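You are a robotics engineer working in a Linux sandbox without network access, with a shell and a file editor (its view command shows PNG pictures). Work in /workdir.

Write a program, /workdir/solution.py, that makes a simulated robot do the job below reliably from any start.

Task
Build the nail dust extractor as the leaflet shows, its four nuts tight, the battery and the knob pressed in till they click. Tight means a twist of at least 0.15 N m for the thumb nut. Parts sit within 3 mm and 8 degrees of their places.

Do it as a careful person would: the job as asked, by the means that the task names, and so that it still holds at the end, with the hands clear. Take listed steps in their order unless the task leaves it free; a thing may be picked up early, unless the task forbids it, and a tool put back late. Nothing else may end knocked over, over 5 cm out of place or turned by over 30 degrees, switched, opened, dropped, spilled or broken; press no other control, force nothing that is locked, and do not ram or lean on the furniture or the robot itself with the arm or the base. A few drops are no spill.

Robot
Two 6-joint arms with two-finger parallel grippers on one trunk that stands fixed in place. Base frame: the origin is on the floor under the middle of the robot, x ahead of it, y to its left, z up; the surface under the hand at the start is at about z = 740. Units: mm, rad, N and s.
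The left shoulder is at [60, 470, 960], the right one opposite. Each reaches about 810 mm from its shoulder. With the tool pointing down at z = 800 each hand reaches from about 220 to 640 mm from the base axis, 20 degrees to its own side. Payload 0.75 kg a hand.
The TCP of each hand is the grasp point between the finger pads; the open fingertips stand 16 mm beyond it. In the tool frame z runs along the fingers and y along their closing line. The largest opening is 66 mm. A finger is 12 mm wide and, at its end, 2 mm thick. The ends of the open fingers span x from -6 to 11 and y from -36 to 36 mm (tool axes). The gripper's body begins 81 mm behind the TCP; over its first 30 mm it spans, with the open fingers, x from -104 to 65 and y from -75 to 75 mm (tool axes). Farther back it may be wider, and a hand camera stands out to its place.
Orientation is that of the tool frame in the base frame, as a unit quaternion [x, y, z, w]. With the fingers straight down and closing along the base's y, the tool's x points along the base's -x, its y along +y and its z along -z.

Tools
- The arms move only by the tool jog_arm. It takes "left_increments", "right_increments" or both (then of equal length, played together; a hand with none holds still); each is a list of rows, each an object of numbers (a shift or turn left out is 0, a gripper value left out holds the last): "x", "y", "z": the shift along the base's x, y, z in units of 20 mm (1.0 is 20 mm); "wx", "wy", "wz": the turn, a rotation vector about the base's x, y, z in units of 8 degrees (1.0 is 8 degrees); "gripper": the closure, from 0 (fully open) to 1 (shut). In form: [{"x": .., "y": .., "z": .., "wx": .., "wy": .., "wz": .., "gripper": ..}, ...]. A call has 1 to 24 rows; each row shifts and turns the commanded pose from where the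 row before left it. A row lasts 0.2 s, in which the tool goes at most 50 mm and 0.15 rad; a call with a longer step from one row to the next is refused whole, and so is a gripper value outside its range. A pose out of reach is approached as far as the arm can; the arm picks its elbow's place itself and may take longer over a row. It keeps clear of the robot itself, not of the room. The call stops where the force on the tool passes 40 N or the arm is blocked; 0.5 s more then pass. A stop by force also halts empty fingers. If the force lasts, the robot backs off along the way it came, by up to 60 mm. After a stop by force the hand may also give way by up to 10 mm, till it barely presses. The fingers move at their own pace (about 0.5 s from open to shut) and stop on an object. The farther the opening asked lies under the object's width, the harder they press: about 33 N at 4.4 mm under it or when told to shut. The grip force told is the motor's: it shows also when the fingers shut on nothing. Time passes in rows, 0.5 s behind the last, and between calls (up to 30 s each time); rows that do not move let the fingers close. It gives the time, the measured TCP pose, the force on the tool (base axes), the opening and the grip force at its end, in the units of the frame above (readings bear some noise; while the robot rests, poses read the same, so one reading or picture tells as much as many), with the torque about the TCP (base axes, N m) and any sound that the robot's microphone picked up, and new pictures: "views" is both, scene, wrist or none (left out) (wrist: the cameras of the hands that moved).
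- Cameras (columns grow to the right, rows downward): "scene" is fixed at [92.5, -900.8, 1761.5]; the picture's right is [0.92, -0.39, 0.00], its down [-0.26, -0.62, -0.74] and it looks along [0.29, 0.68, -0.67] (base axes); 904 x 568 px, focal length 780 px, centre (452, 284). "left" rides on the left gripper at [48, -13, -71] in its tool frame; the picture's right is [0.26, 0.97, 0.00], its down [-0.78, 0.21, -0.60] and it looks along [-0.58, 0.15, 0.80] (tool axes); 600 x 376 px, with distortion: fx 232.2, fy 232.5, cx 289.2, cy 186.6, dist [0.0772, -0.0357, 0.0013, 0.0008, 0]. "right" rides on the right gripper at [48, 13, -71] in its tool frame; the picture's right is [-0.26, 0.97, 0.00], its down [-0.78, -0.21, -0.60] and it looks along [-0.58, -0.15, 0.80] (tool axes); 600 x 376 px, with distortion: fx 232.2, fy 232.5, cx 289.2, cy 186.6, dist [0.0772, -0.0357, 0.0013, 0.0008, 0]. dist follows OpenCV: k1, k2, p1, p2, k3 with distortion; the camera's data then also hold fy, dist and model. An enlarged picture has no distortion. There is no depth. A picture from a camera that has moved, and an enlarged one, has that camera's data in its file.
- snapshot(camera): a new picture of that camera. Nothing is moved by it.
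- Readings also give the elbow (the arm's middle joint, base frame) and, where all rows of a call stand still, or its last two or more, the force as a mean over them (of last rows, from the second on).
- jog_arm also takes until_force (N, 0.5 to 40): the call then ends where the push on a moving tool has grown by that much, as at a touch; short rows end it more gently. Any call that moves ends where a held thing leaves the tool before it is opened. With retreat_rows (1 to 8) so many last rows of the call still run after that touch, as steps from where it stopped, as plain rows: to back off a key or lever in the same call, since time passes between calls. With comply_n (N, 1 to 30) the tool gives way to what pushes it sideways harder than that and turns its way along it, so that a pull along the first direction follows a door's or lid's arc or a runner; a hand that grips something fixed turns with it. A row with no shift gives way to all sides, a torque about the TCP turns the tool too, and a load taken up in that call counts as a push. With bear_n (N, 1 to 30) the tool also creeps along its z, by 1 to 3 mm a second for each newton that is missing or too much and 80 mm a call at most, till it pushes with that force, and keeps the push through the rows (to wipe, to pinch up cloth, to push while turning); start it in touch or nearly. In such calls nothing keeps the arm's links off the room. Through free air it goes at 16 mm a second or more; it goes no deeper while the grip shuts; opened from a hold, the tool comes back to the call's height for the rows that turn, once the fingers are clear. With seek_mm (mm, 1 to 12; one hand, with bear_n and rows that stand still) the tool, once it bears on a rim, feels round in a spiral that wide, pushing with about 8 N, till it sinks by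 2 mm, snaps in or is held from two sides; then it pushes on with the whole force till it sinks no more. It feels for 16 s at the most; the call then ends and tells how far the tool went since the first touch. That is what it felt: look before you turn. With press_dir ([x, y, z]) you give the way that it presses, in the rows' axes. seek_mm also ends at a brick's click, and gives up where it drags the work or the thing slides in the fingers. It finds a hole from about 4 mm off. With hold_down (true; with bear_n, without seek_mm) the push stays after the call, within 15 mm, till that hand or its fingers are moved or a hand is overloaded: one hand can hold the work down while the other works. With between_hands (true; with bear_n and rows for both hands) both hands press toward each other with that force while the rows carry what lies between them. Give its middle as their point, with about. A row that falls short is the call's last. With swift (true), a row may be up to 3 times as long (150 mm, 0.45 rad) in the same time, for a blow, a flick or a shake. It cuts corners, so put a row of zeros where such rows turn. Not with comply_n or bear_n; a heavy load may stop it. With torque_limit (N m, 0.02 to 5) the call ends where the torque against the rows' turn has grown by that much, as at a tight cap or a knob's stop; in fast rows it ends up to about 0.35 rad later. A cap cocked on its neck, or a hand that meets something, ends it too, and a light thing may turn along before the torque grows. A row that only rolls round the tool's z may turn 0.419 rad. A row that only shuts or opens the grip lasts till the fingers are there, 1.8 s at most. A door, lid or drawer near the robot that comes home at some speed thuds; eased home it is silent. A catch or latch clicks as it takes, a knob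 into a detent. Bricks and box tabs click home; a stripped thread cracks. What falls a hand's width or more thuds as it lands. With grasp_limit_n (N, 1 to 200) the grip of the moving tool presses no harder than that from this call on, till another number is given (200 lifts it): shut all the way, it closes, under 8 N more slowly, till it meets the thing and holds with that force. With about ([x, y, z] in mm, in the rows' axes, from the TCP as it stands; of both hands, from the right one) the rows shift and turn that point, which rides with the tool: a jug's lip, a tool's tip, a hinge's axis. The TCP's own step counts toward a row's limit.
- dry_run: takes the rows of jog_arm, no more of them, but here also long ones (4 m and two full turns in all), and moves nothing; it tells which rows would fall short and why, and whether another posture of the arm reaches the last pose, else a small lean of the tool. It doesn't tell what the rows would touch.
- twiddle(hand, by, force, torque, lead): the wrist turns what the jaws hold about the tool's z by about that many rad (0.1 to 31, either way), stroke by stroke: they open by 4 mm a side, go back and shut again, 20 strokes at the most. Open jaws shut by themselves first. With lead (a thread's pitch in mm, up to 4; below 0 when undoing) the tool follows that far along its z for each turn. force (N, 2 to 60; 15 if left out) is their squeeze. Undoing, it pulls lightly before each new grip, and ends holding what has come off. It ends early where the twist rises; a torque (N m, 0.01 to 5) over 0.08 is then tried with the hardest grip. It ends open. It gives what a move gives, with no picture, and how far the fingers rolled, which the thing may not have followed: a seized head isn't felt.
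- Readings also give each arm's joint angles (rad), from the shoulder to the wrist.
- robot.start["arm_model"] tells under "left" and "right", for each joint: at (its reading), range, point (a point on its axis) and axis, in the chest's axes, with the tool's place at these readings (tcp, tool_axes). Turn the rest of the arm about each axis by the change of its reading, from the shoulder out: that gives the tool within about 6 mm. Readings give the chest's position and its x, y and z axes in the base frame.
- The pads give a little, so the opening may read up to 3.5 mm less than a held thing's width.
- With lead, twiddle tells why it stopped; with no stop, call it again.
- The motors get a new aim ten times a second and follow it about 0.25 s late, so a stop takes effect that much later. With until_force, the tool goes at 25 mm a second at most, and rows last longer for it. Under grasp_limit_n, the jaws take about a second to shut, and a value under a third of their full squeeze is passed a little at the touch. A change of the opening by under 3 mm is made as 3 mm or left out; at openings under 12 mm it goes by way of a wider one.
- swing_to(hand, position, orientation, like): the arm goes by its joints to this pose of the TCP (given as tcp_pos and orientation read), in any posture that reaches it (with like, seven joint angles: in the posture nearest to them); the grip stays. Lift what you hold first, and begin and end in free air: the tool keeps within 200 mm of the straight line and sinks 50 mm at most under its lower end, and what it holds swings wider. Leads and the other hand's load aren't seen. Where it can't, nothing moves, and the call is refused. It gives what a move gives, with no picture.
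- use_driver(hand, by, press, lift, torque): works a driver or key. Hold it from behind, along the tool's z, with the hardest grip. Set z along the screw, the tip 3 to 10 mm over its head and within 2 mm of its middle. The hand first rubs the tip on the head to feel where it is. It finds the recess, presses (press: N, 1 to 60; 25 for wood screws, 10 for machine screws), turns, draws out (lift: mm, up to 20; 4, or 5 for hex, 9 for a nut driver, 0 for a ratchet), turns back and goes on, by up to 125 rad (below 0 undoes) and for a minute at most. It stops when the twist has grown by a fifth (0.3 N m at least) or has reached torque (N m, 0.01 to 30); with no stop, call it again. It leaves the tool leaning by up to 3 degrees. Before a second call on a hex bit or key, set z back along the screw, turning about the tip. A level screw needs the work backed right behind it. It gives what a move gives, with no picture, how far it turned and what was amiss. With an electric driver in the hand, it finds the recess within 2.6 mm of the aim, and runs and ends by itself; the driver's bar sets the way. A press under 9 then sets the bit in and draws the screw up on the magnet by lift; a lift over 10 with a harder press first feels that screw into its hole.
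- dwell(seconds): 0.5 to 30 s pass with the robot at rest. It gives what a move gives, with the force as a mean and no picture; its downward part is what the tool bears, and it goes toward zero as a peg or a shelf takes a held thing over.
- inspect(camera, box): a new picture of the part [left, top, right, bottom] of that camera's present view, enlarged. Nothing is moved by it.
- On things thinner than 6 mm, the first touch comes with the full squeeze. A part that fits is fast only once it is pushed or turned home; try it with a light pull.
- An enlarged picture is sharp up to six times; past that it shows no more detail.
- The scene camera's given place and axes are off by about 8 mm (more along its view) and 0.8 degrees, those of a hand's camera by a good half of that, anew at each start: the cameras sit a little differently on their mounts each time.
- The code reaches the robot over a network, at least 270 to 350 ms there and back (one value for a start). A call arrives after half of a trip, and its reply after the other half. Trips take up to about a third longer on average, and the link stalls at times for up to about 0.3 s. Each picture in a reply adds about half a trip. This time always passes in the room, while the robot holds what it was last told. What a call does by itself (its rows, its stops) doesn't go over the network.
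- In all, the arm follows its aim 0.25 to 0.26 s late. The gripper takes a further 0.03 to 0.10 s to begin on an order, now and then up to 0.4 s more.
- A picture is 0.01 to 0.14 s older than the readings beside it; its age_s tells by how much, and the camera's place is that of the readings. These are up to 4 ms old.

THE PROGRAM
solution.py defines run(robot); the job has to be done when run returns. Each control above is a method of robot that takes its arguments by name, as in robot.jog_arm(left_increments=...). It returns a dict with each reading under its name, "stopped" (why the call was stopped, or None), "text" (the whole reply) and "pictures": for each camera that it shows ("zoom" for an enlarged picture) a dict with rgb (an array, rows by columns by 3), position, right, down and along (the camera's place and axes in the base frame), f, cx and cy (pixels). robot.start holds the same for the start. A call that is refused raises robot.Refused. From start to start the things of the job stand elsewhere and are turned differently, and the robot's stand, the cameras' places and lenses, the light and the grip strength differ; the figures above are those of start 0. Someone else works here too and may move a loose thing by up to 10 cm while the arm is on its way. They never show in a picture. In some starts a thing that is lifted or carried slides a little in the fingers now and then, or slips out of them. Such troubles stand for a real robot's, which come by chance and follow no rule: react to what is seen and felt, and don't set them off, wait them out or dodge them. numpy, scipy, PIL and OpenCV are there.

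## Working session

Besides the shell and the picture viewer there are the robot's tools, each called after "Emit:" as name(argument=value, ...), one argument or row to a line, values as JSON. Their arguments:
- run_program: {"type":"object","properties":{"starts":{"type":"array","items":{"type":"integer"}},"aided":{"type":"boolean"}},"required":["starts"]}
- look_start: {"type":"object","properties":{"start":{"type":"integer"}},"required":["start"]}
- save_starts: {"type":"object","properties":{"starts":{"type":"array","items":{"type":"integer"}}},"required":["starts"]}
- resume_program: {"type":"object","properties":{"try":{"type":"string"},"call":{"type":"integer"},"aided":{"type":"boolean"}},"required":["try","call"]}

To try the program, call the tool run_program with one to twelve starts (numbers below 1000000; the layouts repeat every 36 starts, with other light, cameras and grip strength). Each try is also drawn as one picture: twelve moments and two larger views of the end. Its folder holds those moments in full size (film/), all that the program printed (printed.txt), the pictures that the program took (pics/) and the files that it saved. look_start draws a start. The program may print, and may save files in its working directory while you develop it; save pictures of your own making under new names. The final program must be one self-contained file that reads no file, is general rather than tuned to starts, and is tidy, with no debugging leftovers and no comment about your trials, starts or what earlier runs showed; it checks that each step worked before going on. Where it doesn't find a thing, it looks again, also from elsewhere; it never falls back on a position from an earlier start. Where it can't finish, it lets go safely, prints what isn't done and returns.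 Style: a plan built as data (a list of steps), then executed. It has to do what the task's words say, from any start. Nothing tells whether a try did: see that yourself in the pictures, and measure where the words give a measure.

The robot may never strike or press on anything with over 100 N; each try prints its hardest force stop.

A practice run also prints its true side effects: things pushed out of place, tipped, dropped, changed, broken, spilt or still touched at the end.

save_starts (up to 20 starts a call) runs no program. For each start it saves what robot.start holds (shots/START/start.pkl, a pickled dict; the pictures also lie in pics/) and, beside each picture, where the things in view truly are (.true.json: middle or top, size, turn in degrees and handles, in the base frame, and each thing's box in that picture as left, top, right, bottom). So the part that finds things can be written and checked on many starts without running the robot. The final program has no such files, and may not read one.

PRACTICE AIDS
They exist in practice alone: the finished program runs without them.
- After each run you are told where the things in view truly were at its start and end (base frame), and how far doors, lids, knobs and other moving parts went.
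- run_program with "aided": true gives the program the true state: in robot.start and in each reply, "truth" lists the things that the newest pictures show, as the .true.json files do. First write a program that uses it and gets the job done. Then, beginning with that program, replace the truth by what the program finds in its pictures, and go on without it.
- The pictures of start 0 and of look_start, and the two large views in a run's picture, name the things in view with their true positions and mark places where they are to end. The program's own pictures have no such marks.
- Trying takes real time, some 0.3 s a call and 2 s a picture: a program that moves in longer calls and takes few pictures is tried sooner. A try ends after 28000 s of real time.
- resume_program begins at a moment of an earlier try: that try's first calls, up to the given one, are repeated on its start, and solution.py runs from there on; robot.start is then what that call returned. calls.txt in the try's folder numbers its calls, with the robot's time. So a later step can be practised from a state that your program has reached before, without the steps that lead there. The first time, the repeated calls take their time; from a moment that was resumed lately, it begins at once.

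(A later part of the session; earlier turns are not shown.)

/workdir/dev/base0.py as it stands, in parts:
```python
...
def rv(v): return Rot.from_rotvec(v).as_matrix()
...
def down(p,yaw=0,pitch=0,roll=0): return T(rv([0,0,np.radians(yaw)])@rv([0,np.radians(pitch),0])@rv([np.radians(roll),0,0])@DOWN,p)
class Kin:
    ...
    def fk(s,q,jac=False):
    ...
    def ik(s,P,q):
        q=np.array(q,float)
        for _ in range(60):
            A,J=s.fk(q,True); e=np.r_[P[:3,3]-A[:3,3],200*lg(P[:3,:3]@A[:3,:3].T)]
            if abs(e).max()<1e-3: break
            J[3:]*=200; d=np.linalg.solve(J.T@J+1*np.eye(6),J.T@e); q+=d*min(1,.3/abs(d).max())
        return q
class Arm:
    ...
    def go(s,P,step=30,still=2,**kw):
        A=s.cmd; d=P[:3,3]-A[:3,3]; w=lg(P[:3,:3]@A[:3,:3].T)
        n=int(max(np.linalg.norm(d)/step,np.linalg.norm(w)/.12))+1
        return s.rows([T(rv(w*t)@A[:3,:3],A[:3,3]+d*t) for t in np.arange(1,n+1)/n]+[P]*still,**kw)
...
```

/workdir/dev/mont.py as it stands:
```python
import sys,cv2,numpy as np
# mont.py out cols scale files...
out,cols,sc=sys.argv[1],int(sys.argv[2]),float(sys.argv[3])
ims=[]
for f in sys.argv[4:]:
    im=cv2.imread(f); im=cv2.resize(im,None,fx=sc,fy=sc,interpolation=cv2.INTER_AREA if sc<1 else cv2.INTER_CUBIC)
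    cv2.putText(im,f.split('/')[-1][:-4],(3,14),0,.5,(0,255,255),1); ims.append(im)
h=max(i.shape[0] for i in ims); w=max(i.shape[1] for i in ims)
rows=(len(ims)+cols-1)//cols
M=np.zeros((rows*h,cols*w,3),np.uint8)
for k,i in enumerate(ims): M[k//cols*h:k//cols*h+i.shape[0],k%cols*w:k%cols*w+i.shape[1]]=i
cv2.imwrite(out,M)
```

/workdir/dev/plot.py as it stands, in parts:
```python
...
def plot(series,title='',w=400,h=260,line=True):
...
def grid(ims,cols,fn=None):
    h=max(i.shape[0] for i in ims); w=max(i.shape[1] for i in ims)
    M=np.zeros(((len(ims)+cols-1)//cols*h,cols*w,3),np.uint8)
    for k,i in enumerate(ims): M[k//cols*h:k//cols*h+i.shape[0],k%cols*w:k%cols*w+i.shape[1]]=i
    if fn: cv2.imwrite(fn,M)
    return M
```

Emit:
run_program(
  starts=[0],
)

```text
start 0: the program ran to its end; ended at 83 s after 60 calls; force stops 0; side effects: none; picture: runs/006_start0/film.png
truly, at the start (base frame, mm): extractor housing middle [511.0, 155.0, 784.0], turned -89.0 degrees; fan damper middle [341.0, 471.0, 745.0], turned 39.0 degrees; frame spacer middle [684.0, 294.0, 745.0], turned -134.0 degrees; fan damper middle [413.0, 342.0, 753.0], turned -103.0 degrees; frame spacer middle [642.0, 302.0, 745.0], turned -24.0 degrees; fan damper middle [346.0, 161.0, 745.0], turned 131.0 degrees; frame spacer middle [424.0, 544.0, 753.0], turned -102.0 degrees; fan damper middle [370.0, 283.0, 745.0], turned 19.0 degrees; frame spacer middle [482.0, 359.0, 753.0], turned -69.0 degrees; extractor fan middle [538.0, 620.0, 760.0], turned -126.0 degrees; filter frame middle [563.0, 406.0, 759.0], turned -90.0 degrees; filter cassette middle [494.0, -249.0, 758.0], turned 118.0 degrees; filter cassette middle [683.0, -291.0, 755.0], turned -144.0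 degrees; extractor grille middle [566.0, -67.0, 763.0], turned -88.0 degrees; wrist rest middle [355.0, -106.0, 761.0], turned -101.0 degrees; thumb nut middle [445.0, -18.0, 755.0], turned 148.0 degrees
truly, at the end (base frame, mm): extractor housing middle [511.0, 155.0, 784.0], turned -89.0 degrees; fan damper middle [341.0, 471.0, 745.0], turned 39.0 degrees; frame spacer middle [684.0, 294.0, 745.0], turned -134.0 degrees; fan damper middle [413.0, 342.0, 753.0], turned -103.0 degrees; frame spacer middle [642.0, 302.0, 745.0], turned -24.0 degrees; fan damper middle [346.0, 161.0, 745.0], turned 131.0 degrees; frame spacer middle [424.0, 544.0, 753.0], turned -102.0 degrees; fan damper middle [370.0, 283.0, 745.0], turned 19.0 degrees; frame spacer middle [482.0, 359.0, 753.0], turned -69.0 degrees; extractor fan middle [538.0, 620.0, 760.0], turned -126.0 degrees; filter frame middle [563.0, 406.0, 759.0], turned -90.0 degrees; filter cassette middle [494.0, -249.0, 758.0], turned 118.0 degrees; filter cassette middle [683.0, -291.0, 755.0], turned -144.0 degrees; extractor grille middle [566.0, -67.0, 763.0], turned -88.0 degrees; wrist rest middle [355.0, -106.0, 761.0], turned -101.0 degrees; thumb nut middle [445.0, -18.0, 755.0], turned 148.0 degrees
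. 10. -2.] [-1.9  0.8  2.8]
  zero15 32.0 [-1.7  1.4 -5.6] [10. 12. -2.] [-2.3  1.3  1.9]
  tiny 33.1 [-1.8  1.5 -5.9] [10. 12. -2.] [-1.7  2.3  1.8]
  tiny 34.2 [-1.8  1.5 -6.1] [10. 12. -2.] [-2.6  1.5  2.7]
  tiny 35.3 [-1.8  1.6 -6.5] [10. 12. -2.] [-3.   2.2  1.4]
  tiny 36.4 [-1.8  1.6 -6.7] [10. 12. -2.] [-2.1  2.2  1.6]
  tinyrot 37.5 [-1.8  1.7 -7. ] [10. 12. -3.] [-2.   2.6  1.8]
  tinyrot 38.6 [-2.   1.4 -7.1] [12. 14. -2.] [-2.3  2.2  2.6]
  tinyrot 39.7 [-2.1  1.4 -7.3] [12. 14. -3.] [-1.9  2.2  2.5]
  tinyrot 40.8 [-2.1  1.4 -7.5] [12. 14. -2.] [-2.8  2.7  1.7]
up 42.1 [ -4.5   3.6 -26.6] [32. 36. -2.] [-4.7  2.7 -4.6]
  dwell 43.5 [ -4.5   3.5 -25.7] [32. 36. -2.] [-2.6  2.8 -3.8]
  dwell 44.8 [ -4.3   3.4 -25.1] [32. 34. -2.] [-2.5  1.  -3.5]
  dwell 46.2 [ -4.1   3.4 -24.6] [30. 34. -2.] [-1.   0.7 -3.7]
  zero 47.2 [ -4.    3.2 -24.1] [30. 34. -2.] [ 0.3  0.4 -3.4]
  zero 48.3 [ -3.9   3.1 -23.7] [30. 34. -2.] [ 0.6 -0.3 -2.8]
  zero15 52.2 [ -3.7   2.9 -22.6] [28. 32. -2.] [ 0.8 -0.6 -1.9]
  tiny 53.2 [ -3.4   2.9 -21.5] [26. 32. -2.] [-6.1  5.7 -4.3]
  tiny 54.3 [ -3.2   2.8 -21. ] [26. 32. -2.] [-5.8  5.9 -4. ]
  tiny 55.5 [ -3.2   2.6 -20.7] [26. 30. -2.] [-5.5  4.3 -4.7]
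  tiny 56.5 [ -3.1   2.5 -20.4] [26. 30. -2.] [-4.2  3.4 -2.9]
  tinyrot 57.6 [ -3.    2.5 -20.2] [24. 30. -3.] [ 4.3 -4.9  0.8]
  tinyrot 58.7 [ -3.    2.6 -20.1] [24. 30. -2.] [ 5.2 -3.8 -0.1]
  tinyrot 59.8 [ -3.    2.6 -20. ] [24. 30. -3.] [ 4.8 -4.5 -0.4]
  tinyrot 61.0 [ -3.    2.6 -19.9] [24. 28. -2.] [ 4.2 -4.9 -0.9]
side 64.2 [ -5.5   0.2 -12.5] [ 8. 38.  0.] [ 9.5 -2.6 -3.8]
  dwell 65.6 [ -5.8   0.5 -12.5] [ 8. 38.  0.] [ 9.1 -2.9 -5.1]
  dwell 66.9 [ -5.9   0.6 -12.4] [ 8. 38.  0.] [ 8.8 -2.1 -4.3]
  dwell 68.3 [ -6.    0.7 -12.3] [ 8. 38.  0.] [ 8.8 -1.8 -3.6]
  zero 69.5 [ -5.9   0.9 -12.2] [ 8. 38.  0.] [ 7.1 -3.1 -4.4]
  zero 70.6 [ -5.9   0.9 -12.1] [ 8. 38.  0.] [ 5.9 -1.6 -4.7]
  zero15 74.5 [ -6.    1.1 -11.7] [ 6. 36.  0.] [ 6.5 -1.6 -4.2]
  tiny 75.6 [ -6.2   1.1 -11.7] [ 6. 36.  0.] [ 5.6 -2.  -4. ]
  tiny 76.7 [ -6.1   1.1 -11.6] [ 6. 34.  0.] [ 5.7 -1.3 -2.6]
  tiny 77.8 [ -6.2   1.2 -11.5] [ 6. 34.  0.] [ 5.3 -0.8 -4.9]
  tiny 78.8 [ -6.    1.2 -11.4] [ 6. 34.  0.] [ 4.6 -1.8 -3.4]
  tinyrot 79.9 [ -6.    1.2 -11.3] [ 6. 34. -1.] [ 4.9 -1.1 -2.9]
  tinyrot 81.0 [ -6.    1.2 -11.2] [ 6. 34.  0.] [ 4.  -1.6 -3.5]
  tinyrot 82.1 [ -6.    1.3 -11. ] [ 6. 34. -1.] [ 4.5 -0.7 -4.3]
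  tinyrot 83.2 [ -5.9   1.3 -10.9] [ 6. 34.  0.] [ 4.5 -0.8 -3.5]
```

```bash
cd /workdir; d=$(ls -d runs/* | tail -1); cat $d/printed.txt
```

```text
swing 1.7 [-2.4  3.2 -7. ] [16. 16. -2.] [-13.   11.9  -0.8]
  dwell 3.0 [-1.9  2.5 -7.3] [14. 14. -2.] [-12.7  12.4  -1. ]
  dwell 4.4 [-1.8  2.3 -7.3] [14. 14. -2.] [-10.7  10.6  -0.5]
  dwell 5.7 [-1.6  2.1 -7.3] [12. 14. -2.] [-9.6 10.2 -0.4]
  zero 6.8 [-1.6  2.  -7.3] [12. 14. -2.] [-10.1   9.   -1.2]
  zero 7.9 [-1.7  2.1 -7.5] [12. 14. -2.] [-9.2  7.3  0.2]
  zero15 11.8 [-1.6  1.8 -7.8] [12. 12. -2.] [-6.5  5.9  0.7]
  tiny 12.9 [-1.7  1.7 -7.8] [12. 12. -2.] [-6.5  4.9  0.3]
  tiny 14.0 [-1.5  1.7 -7.9] [12. 12. -2.] [-6.1  5.3  0.2]
  tiny 15.1 [-1.6  1.6 -8. ] [12. 12. -2.] [-6.6  4.6  1.1]
  tiny 16.2 [-1.5  1.5 -8. ] [12. 12. -2.] [-6.2  6.5 -0.1]
  tinyrot 17.3 [-1.5  1.4 -8.2] [12. 14. -3.] [-1.5  0.   2.7]
  tinyrot 18.3 [-1.6  1.4 -8.4] [12. 14. -2.] [-1.7  2.5  1.6]
  tinyrot 19.4 [-1.5  1.4 -8.5] [12. 14. -3.] [-1.2  1.2  1.3]
  tinyrot 20.5 [-1.5  1.4 -8.6] [12. 14. -2.] [-1.9  1.5  1.6]
down 21.8 [-0.8  1.  -2. ] [ 6.  8. -2.] [ 2.5 -0.9  3.9]
  dwell 23.2 [-0.9  1.1 -3. ] [ 6.  8. -2.] [ 1.7 -1.3  3.7]
  dwell 24.6 [-0.9  1.2 -3.7] [ 8.  8. -2.] [-0.4 -0.1  4. ]
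  dwell 26.0 [-1.   1.3 -4.1] [ 8.  8. -2.] [0.6 0.4 3.5]
  zero 27.0 [-1.3  1.4 -4.4] [ 8. 10. -2.] [-0.5  0.5  2.8]
  zero 28.1 [-1.4  1.5 -4.7] [ 8. 10. -2.] [-1.9  0.8  2.8]
  zero15 32.0 [-1.7  1.4 -5.6] [10. 12. -2.] [-2.3  1.3  1.9]
  tiny 33.1 [-1.8  1.5 -5.9] [10. 12. -2.] [-1.7  2.3  1.8]
  tiny 34.2 [-1.8  1.5 -6.1] [10. 12. -2.] [-2.6  1.5  2.7]
  tiny 35.3 [-1.8  1.6 -6.5] [10. 12. -2.] [-3.   2.2  1.4]
  tiny 36.4 [-1.8  1.6 -6.7] [10. 12. -2.] [-2.1  2.2  1.6]
  tinyrot 37.5 [-1.8  1.7 -7. ] [10. 12. -3.] [-2.   2.6  1.8]
  tinyrot 38.6 [-2.   1.4 -7.1] [12. 14. -2.] [-2.3  2.2  2.6]
  tinyrot 39.7 [-2.1  1.4 -7.3] [12. 14. -3.] [-1.9  2.2  2.5]
  tinyrot 40.8 [-2.1  1.4 -7.5] [12. 14. -2.] [-2.8  2.7  1.7]
up 42.1 [ -4.5   3.6 -26.6] [32. 36. -2.] [-4.7  2.7 -4.6]
  dwell 43.5 [ -4.5   3.5 -25.7] [32. 36. -2.] [-2.6  2.8 -3.8]
  dwell 44.8 [ -4.3   3.4 -25.1] [32. 34. -2.] [-2.5  1.  -3.5]
  dwell 46.2 [ -4.1   3.4 -24.6] [30. 34. -2.] [-1.   0.7 -3.7]
  zero 47.2 [ -4.    3.2 -24.1] [30. 34. -2.] [ 0.3  0.4 -3.4]
  zero 48.3 [ -3.9   3.1 -23.7] [30. 34. -2.] [ 0.6 -0.3 -2.8]
  zero15 52.2 [ -3.7   2.9 -22.6] [28. 32. -2.] [ 0.8 -0.6 -1.9]
  tiny 53.2 [ -3.4   2.9 -21.5] [26. 32. -2.] [-6.1  5.7 -4.3]
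  tiny 54.3 [ -3.2   2.8 -21. ] [26. 32. -2.] [-5.8  5.9 -4. ]
  tiny 55.5 [ -3.2   2.6 -20.7] [26. 30. -2.] [-5.5  4.3 -4.7]
  tiny 56.5 [ -3.1   2.5 -20.4] [26. 30. -2.] [-4.2  3.4 -2.9]
  tinyrot 57.6 [ -3.    2.5 -20.2] [24. 30. -3.] [ 4.3 -4.9  0.8]
  tinyrot 58.7 [ -3.    2.6 -20.1] [24. 30. -2.] [ 5.2 -3.8 -0.1]
  tinyrot 59.8 [ -3.    2.6 -20. ] [24. 30. -3.] [ 4.8 -4.5 -0.4]
  tinyrot 61.0 [ -3.    2.6 -19.9] [24. 28. -2.] [ 4.2 -4.9 -0.9]
side 64.2 [ -5.5   0.2 -12.5] [ 8. 38.  0.] [ 9.5 -2.6 -3.8]
  dwell 65.6 [ -5.8   0.5 -12.5] [ 8. 38.  0.] [ 9.1 -2.9 -5.1]
  dwell 66.9 [ -5.9   0.6 -12.4] [ 8. 38.  0.] [ 8.8 -2.1 -4.3]
  dwell 68.3 [ -6.    0.7 -12.3] [ 8. 38.  0.] [ 8.8 -1.8 -3.6]
  zero 69.5 [ -5.9   0.9 -12.2] [ 8. 38.  0.] [ 7.1 -3.1 -4.4]
  zero 70.6 [ -5.9   0.9 -12.1] [ 8. 38.  0.] [ 5.9 -1.6 -4.7]
  zero15 74.5 [ -6.    1.1 -11.7] [ 6. 36.  0.] [ 6.5 -1.6 -4.2]
  tiny 75.6 [ -6.2   1.1 -11.7] [ 6. 36.  0.] [ 5.6 -2.  -4. ]
  tiny 76.7 [ -6.1   1.1 -11.6] [ 6. 34.  0.] [ 5.7 -1.3 -2.6]
  tiny 77.8 [ -6.2   1.2 -11.5] [ 6. 34.  0.] [ 5.3 -0.8 -4.9]
  tiny 78.8 [ -6.    1.2 -11.4] [ 6. 34.  0.] [ 4.6 -1.8 -3.4]
  tinyrot 79.9 [ -6.    1.2 -11.3] [ 6. 34. -1.] [ 4.9 -1.1 -2.9]
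  tinyrot 81.0 [ -6.    1.2 -11.2] [ 6. 34.  0.] [ 4.  -1.6 -3.5]
  tinyrot 82.1 [ -6.    1.3 -11. ] [ 6. 34. -1.] [ 4.5 -0.7 -4.3]
  tinyrot 83.2 [ -5.9   1.3 -10.9] [ 6. 34.  0.] [ 4.5 -0.8 -3.5]
```

```bash
cd /workdir
cat dev/base0.py > solution.py; cat >> solution.py <<'E'
def run(robot):
    H=[t for t in robot.start['truth'] if 'housing' in t['name']][0]; c=np.array(H['centre'],float)
    rng=np.random.default_rng(int(c[0]))
    L=[]; A={}
    for h,s in (('left',1),('right',-1)):
        a=A[h]=Arm(robot,h); p=[330,s*470,1050]
        a.r=robot.swing_to(hand=h,position=p,orientation=[0,1,0,0]); a.cmd=down(p); a.qc=a.k.ik(a.cmd,a.q())
    S=[robot.snapshot(camera='scene')['pictures']['scene']]
    def proj(p,X):
        d=np.array(X)-p['position']; return np.array([d@p['right'],d@p['down']])/(d@p['along'])*p['f']+[p['cx'],p['cy']]
    u=proj(S[0],c); w=140*S[0]['f']/np.linalg.norm(c-S[0]['position'])
    S.append(robot.inspect(camera='scene',box=[int(u[0]-w*1.3),int(u[1]-w),int(u[0]+w*1.3),int(u[1]+w)])['pictures']['zoom'])
    for h,s in (('left',1),('right',-1)):
        a=A[h]
        for i in range(28):
            for _ in range(200):
                yaw=rng.uniform(-70,70)-s*20; pitch=rng.uniform(-8,8); roll=rng.uniform(-8,8)
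                if i%2: pitch=roll=0
                z=rng.uniform(880,1020)
                P=down([0,0,z],yaw,pitch,roll)
                off=P[:3,0]*(z-800)*0.1
                P[:2,3]=c[:2]+off[:2]+rng.uniform(-50,50,2)
                q=a.k.ik(P,a.qc)
                if np.abs(a.k.fk(q)-P).max()<.01 and q[2]>.3 and P[0,3]<540: break
            else: continue
            qp=a.q()
            a.go(P,still=2); a.qc=q
            r=a.r
            p=robot.snapshot(camera=h)['pictures'][h]
            z=robot.inspect(camera=h,box=[140,0,440,188])['pictures']['zoom']
            L.append(dict(h=h,qc=q,qp=qp,P=P,r={k:v for k,v in r.items() if k not in('pictures','text','truth')},pic=p,zoom=z))
        a.go(down([330,s*470,1050]))
    pickle.dump((robot.start['arm_model'],H,S,L),open('cal.pkl','wb'))
E
```

```text
(no output)
```

Emit:
run_program(
  starts=[2,4,14],
  aided=true,
)

```text
start 2: the program ran to its end; ended at 168 s after 93 calls; force stops 0; side effects: none; picture: runs/007_start2/film.png
truly, at the start (base frame, mm): extractor housing middle [510.0, 50.0, 784.0], turned -90.0 degrees; fan damper middle [341.0, 213.0, 745.0], turned 61.0 degrees; frame spacer middle [340.0, 298.0, 745.0], turned 108.0 degrees; fan damper middle [369.0, 32.0, 745.0], turned 57.0 degrees; frame spacer middle [405.0, 333.0, 753.0], turned 149.0 degrees; fan damper middle [378.0, 93.0, 745.0], turned -88.0 degrees; frame spacer middle [348.0, 79.0, 745.0], turned 108.0 degrees; fan damper middle [379.0, 536.0, 745.0], turned -38.0 degrees; frame spacer middle [434.0, 281.0, 753.0], turned -111.0 degrees; extractor fan middle [579.0, 484.0, 760.0], turned -141.0 degrees; filter frame middle [608.0, 288.0, 759.0], turned 154.0 degrees; filter cassette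 middle [500.0, -368.0, 758.0], turned -161.0 degrees; filter cassette middle [680.0, -387.0, 756.0], turned 43.0 degrees; extractor grille middle [589.0, -182.0, 763.0], turned -95.0 degrees; wrist rest middle [422.0, -286.0, 763.0], turned -95.0 degrees; thumb nut middle [321.0, -243.0, 747.0], turned -157.0 degrees
truly, at the end (base frame, mm): extractor housing middle [510.0, 50.0, 784.0], turned -90.0 degrees; fan damper middle [341.0, 213.0, 745.0], turned 61.0 degrees; frame spacer middle [340.0, 298.0, 745.0], turned 108.0 degrees; fan damper middle [369.0, 32.0, 745.0], turned 57.0 degrees; frame spacer middle [405.0, 333.0, 753.0], turned 149.0 degrees; fan damper middle [378.0, 93.0, 745.0], turned -88.0 degrees; frame spacer middle [348.0, 79.0, 745.0], turned 108.0 degrees; fan damper middle [379.0, 536.0, 745.0], turned -38.0 degrees; frame spacer middle [434.0, 281.0, 753.0], turned -111.0 degrees; extractor fan middle [579.0, 484.0, 760.0], turned -141.0 degrees; filter frame middle [608.0, 288.0, 759.0], turned 154.0 degrees; filter cassette middle [500.0, -368.0, 758.0], turned -161.0 degrees; filter cassette middle [680.0, -387.0, 756.0], turned 43.0 degrees; extractor grille middle [589.0, -182.0, 763.0], turned -95.0 degrees; wrist rest middle [422.0, -286.0, 763.0], turned -95.0 degrees; thumb nut middle [321.0, -243.0, 747.0], turned -157.0 degrees

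start 4: the program ran to its end; ended at 216 s after 147 calls; force stops 0; side effects: none; picture: runs/007_start4/film.png
truly, at the start (base frame, mm): extractor housing middle [460.0, 50.0, 784.0], turned -90.0 degrees; fan damper middle [278.0, 324.0, 745.0], turned 105.0 degrees; frame spacer middle [379.0, 558.0, 745.0], turned -104.0 degrees; fan damper middle [387.0, 473.0, 753.0], turned 12.0 degrees; frame spacer middle [401.0, 234.0, 753.0], turned 34.0 degrees; fan damper middle [339.0, 212.0, 753.0], turned -75.0 degrees; frame spacer middle [288.0, 50.0, 745.0], turned 113.0 degrees; fan damper middle [428.0, 534.0, 745.0], turned 95.0 degrees; frame spacer middle [281.0, 169.0, 745.0], turned 21.0 degrees; extractor fan middle [550.0, 469.0, 760.0], turned -176.0 degrees; filter frame middle [528.0, 250.0, 759.0], turned 15.0 degrees; filter cassette middle [546.0, -289.0, 758.0], turned -90.0 degrees; filter cassette middle [566.0, -388.0, 757.0], turned 52.0 degrees; extractor grille middle [502.0, -173.0, 763.0], turned -90.0 degrees; wrist rest middle [344.0, -291.0, 763.0], turned -90.0 degrees; thumb nut middle [322.0, -175.0, 755.0], turned 113.0 degrees
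truly, at the end (base frame, mm): extractor housing middle [460.0, 50.0, 784.0], turned -90.0 degrees; fan damper middle [278.0, 324.0, 745.0], turned 105.0 degrees; frame spacer middle [379.0, 558.0, 745.0], turned -104.0 degrees; fan damper middle [387.0, 473.0, 753.0], turned 12.0 degrees; frame spacer middle [401.0, 234.0, 753.0], turned 34.0 degrees; fan damper middle [339.0, 212.0, 753.0], turned -75.0 degrees; frame spacer middle [288.0, 50.0, 745.0], turned 113.0 degrees; fan damper middle [428.0, 534.0, 745.0], turned 95.0 degrees; frame spacer middle [281.0, 169.0, 745.0], turned 21.0 degrees; extractor fan middle [550.0, 469.0, 760.0], turned -176.0 degrees; filter frame middle [528.0, 250.0, 759.0], turned 15.0 degrees; filter cassette middle [546.0, -289.0, 758.0], turned -90.0 degrees; filter cassette middle [566.0, -388.0, 757.0], turned 52.0 degrees; extractor grille middle [502.0, -173.0, 763.0], turned -90.0 degrees; wrist rest middle [344.0, -291.0, 763.0], turned -90.0 degrees; thumb nut middle [322.0, -175.0, 755.0], turned 113.0 degrees

start 14: the program ran to its end; ended at 226 s after 174 calls; force stops 0; side effects: none; picture: runs/007_start14/film.png
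truly, at the start (base frame, mm): extractor housing middle [467.0, -1.0, 784.0], turned -91.0 degrees; fan damper middle [330.0, 487.0, 745.0], turned -97.0 degrees; frame spacer middle [281.0, 230.0, 745.0], turned -161.0 degrees; fan damper middle [369.0, 516.0, 745.0], turned 46.0 degrees; frame spacer middle [380.0, 367.0, 753.0], turned 3.0 degrees; fan damper middle [541.0, 257.0, 753.0], turned 140.0 degrees; frame spacer middle [322.0, 284.0, 753.0], turned 114.0 degrees; fan damper middle [295.0, 469.0, 745.0], turned -35.0 degrees; frame spacer middle [408.0, 364.0, 753.0], turned 65.0 degrees; extractor fan middle [568.0, 405.0, 760.0], turned 113.0 degrees; filter frame middle [446.0, 201.0, 759.0], turned 13.0 degrees; filter cassette middle [593.0, -377.0, 758.0], turned -81.0 degrees; filter cassette middle [328.0, -233.0, 758.0], turned 179.0 degrees; extractor grille middle [502.0, -223.0, 763.0], turned -90.0 degrees; wrist rest middle [362.0, -443.0, 762.0], turned -94.0 degrees; thumb nut middle [262.0, -161.0, 747.0], turned -78.0 degrees
truly, at the end (base frame, mm): extractor housing middle [467.0, -1.0, 784.0], turned -91.0 degrees; fan damper middle [330.0, 487.0, 745.0], turned -97.0 degrees; frame spacer middle [281.0, 230.0, 745.0], turned -161.0 degrees; fan damper middle [369.0, 516.0, 745.0], turned 46.0 degrees; frame spacer middle [380.0, 367.0, 753.0], turned 3.0 degrees; fan damper middle [541.0, 257.0, 753.0], turned 140.0 degrees; frame spacer middle [322.0, 284.0, 753.0], turned 114.0 degrees; fan damper middle [295.0, 469.0, 745.0], turned -35.0 degrees; frame spacer middle [408.0, 364.0, 753.0], turned 65.0 degrees; extractor fan middle [568.0, 405.0, 760.0], turned 113.0 degrees; filter frame middle [446.0, 201.0, 759.0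], turned 13.0 degrees; filter cassette middle [593.0, -377.0, 758.0], turned -81.0 degrees; filter cassette middle [328.0, -233.0, 758.0], turned 179.0 degrees; extractor grille middle [502.0, -223.0, 763.0], turned -90.0 degrees; wrist rest middle [362.0, -443.0, 762.0], turned -94.0 degrees; thumb nut middle [262.0, -161.0, 747.0], turned -78.0 degrees
```

```bash
cd /workdir; ls runs; du -sh runs; df -h /workdir
```

```text
003_start0
004_start0
005_start0
005_start1
006_start0
007_start14
007_start2
007_start4
318M	runs
Filesystem      Size  Used Avail Use% Mounted on
/dev/vda        252G  1.9G   80G   3% /
```

```bash
cd /workdir; cat > dev/v1.py <<'E'
import sys; sys.path.insert(0,'dev')
from base0 import *; from plot import *
ims=[]
for st in (2,4,14):
    m,H,S,L=pickle.load(open(f'runs/007_start{st}/cal.pkl','rb'))
    cv2.imwrite(f'out/s{st}.png',S[1]['rgb'][...,::-1]); print(st,len(L),{k:v for k,v in S[1].items() if k!='rgb'})
    ims+=[L[i]['pic']['rgb'][...,::-1] for i in (1,-2)]
grid(ims,2,'out/m.png')
E
python3 dev/v1.py
```

```text
2 29 {'position': array([  94.4,  113. , 1942.4]), 'right': array([-0.1715, -0.9852,  0.    ]), 'down': array([-0.9327,  0.1624, -0.322 ]), 'along': array([ 0.3172, -0.0552, -0.9467]), 'f': 2497.8, 'cx': 472.5, 'cy': 335.3, 'age_s': 0.022}
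4 47 {'position': array([-286.8, -522.8, 1434.4]), 'right': array([ 0.5819, -0.8133,  0.    ]), 'down': array([-0.4691, -0.3356, -0.8169]), 'along': array([ 0.6644,  0.4754, -0.5768]), 'f': 2319.4, 'cx': 516.3, 'cy': 307.5, 'age_s': 0.025}
14 56 {'position': array([  -5.6,  505.9, 1709.7]), 'right': array([-0.7991, -0.6012,  0.    ]), 'down': array([-0.5147,  0.684 , -0.5169]), 'along': array([ 0.3108, -0.4131, -0.856 ]), 'f': 2348.9, 'cx': 603.2, 'cy': 512.7, 'age_s': 0.082}
```

View /workdir/out/s2.png

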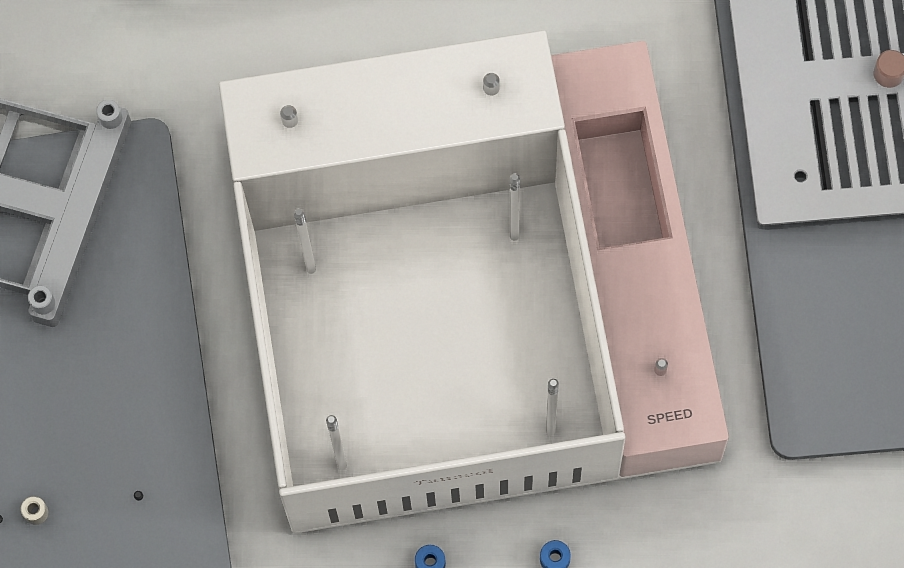

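View /workdir/out/s4.png

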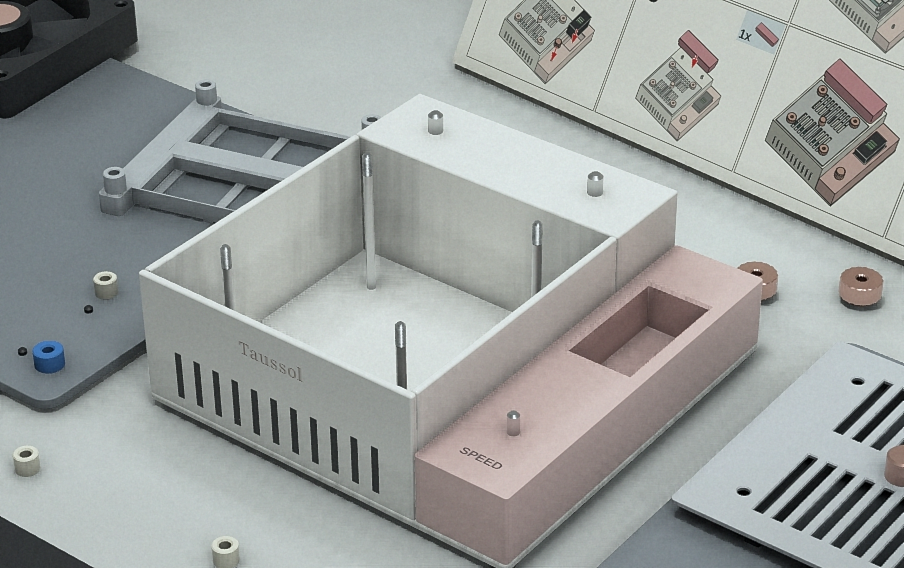

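View /workdir/out/m.png

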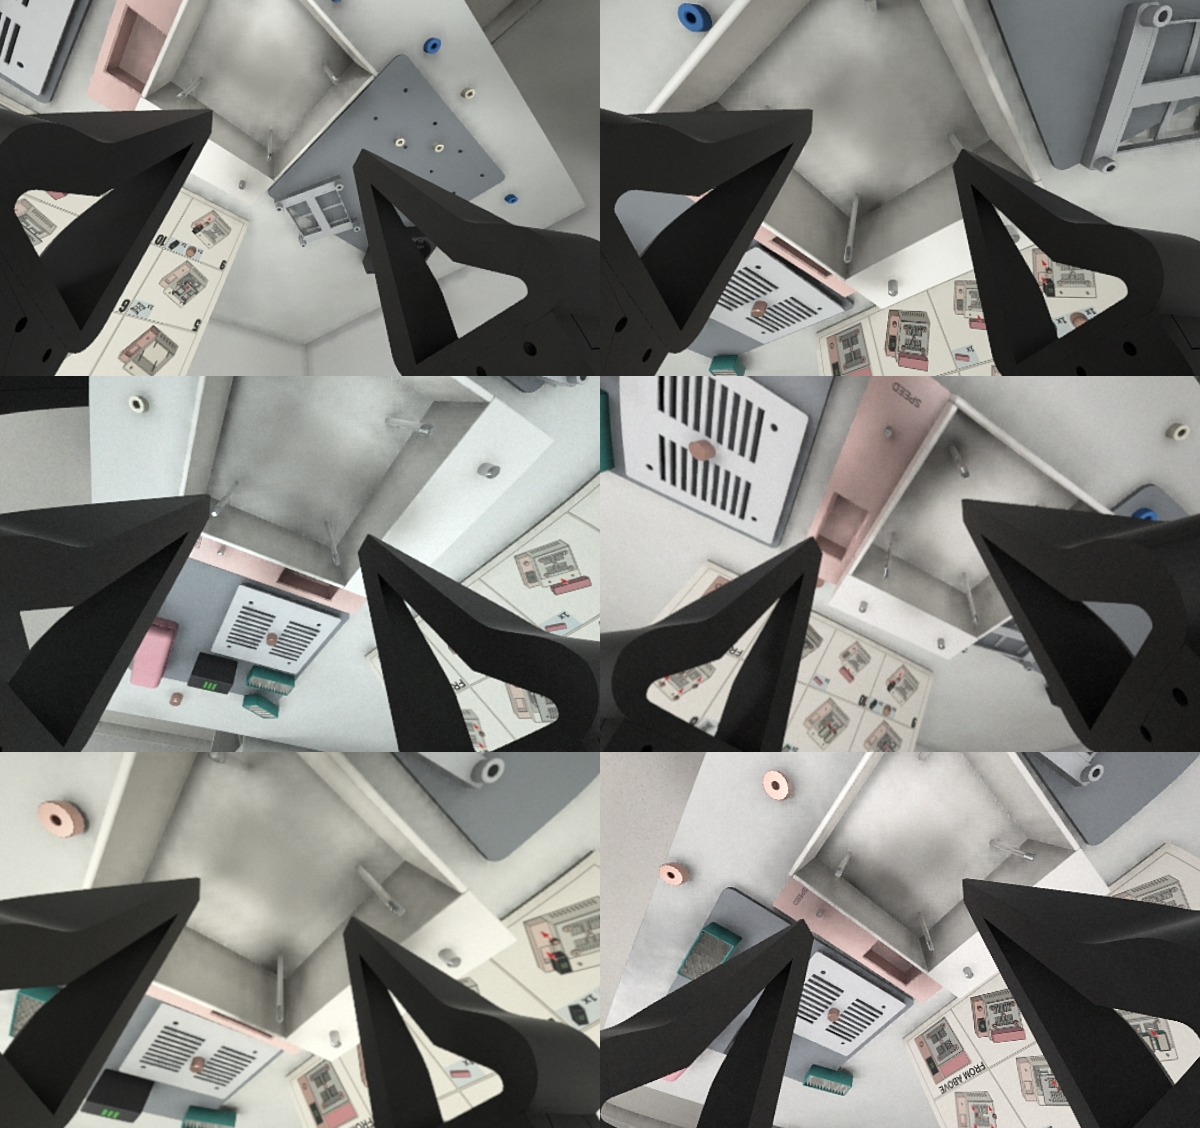

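```bash
cd /workdir; cat > dev/tri.py <<'E'
import sys; sys.path.insert(0,'dev')
from base0 import *
from scipy.optimize import least_squares
np.set_printoptions(suppress=True,precision=1,linewidth=200)
cams=[pickle.load(open(f'runs/007_start{st}/cal.pkl','rb'))[2][1] for st in (2,4)]
# params: xf,xb,yl,yr,yp,zt,zp,xk, px0,px1,py0,py1, pegx,pegy,pegz, sx,sy,sz, s, zpost, zfloor
names='xf xb yl yr yp zt zp xk px0 px1 py0 py1 pegx pegy pegz sx sy sz s zpost zfloor'.split()
x0=[-82,132,82,-82,-134,75,45,82, 25,95,-92,-124, 107,50,85,-45,-108,58,52.5,89,4]
def pts(v):
    xf,xb,yl,yr,yp,zt,zp,xk,px0,px1,py0,py1,pegx,pegy,pegz,sx,sy,sz,s,zpost,zfloor=v
    return [((xb,yl,zt),(221,82),(420,93)),((xb,yr,zt),(545,31),(677,191)),((xf,yl,zt),(279,488),(139,271)),((xf,yr,zt),(624,432),(416,394)),
    ((xb,yp,zp),(645,41),(762,279)),((xf,yp,zp),(728,439),(507,499)),((xf,yr,zp),(625,454),(416,457)),
    ((px1,py0,zp),(571,119),(650,286)),((px1,py1,zp),(646,107),(709,309)),((px0,py1,zp),(672,238),(628,376)),((px0,py0,zp),(595,250),(568,351)),
    ((pegx,pegy,pegz),(289,112),(435,113)),((pegx,-pegy,pegz),(491,79),(595,174)),((sx,sy,sz),(662,363),(514,413)),
    ((s,s,zpost),(299,212),(366,156)),((s,-s,zpost),(514,177),(537,222)),((-s,s,zpost),(331,419),(225,246)),((-s,-s,zpost),(554,383),(401,323)),
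    ((s,s,zfloor),(311,270),(372,287)),((s,-s,zfloor),(514,237),None),((xk,yl,zt),(233,180),(360,133)),((xk,yr,zt),(565,127),(617,238)),((xf,yl,0),(293,534),(152,403)),((xf,yp,0),(724,462),None)]
def res(x):
    r=[]
    for k,c in enumerate(cams):
        d=x[21+6*k:27+6*k]; R=rv(d[3:]/100); o=np.array([[485,75,740],[435,75,740]][k])+d[:3]
        for p in pts(x[:21]):
            if p[1+k] is None: continue
            X=R@np.array(p[0])+o-c['position']; r+=list(np.array([X@c['right'],X@c['down']])/(X@c['along'])*c['f']+[c['cx'],c['cy']]-p[1+k])
    r+=[10*(x[1]-x[0]-214),10*(x[2]-x[4]-216)]
    return r
s=least_squares(res,np.r_[x0,np.zeros(12)]); print(dict(zip(names,s.x.round(1).tolist()))); print(s.x[21:],np.std(s.fun))
E
python3 dev/tri.py
```

```text
{'xf': -80.8, 'xb': 133.2, 'yl': 81.9, 'yr': -82.5, 'yp': -134.1, 'zt': 77.8, 'zp': 43.9, 'xk': 79.6, 'px0': 25.8, 'px1': 97.3, 'py0': -89.9, 'py1': -126.6, 'pegx': 105.6, 'pegy': 50.2, 'pegz': 89.2, 'sx': -42.1, 'sy': -108.6, 'sz': 56.1, 's': 52.9, 'zpost': 88.1, 'zfloor': 8.5}
[ 6.6 -9.7 -4.3 -1.9  1.4 -0.7 -8.9 -8.2 -3.6 -0.1  1.6 -1. ] 1.2583488262809572
```

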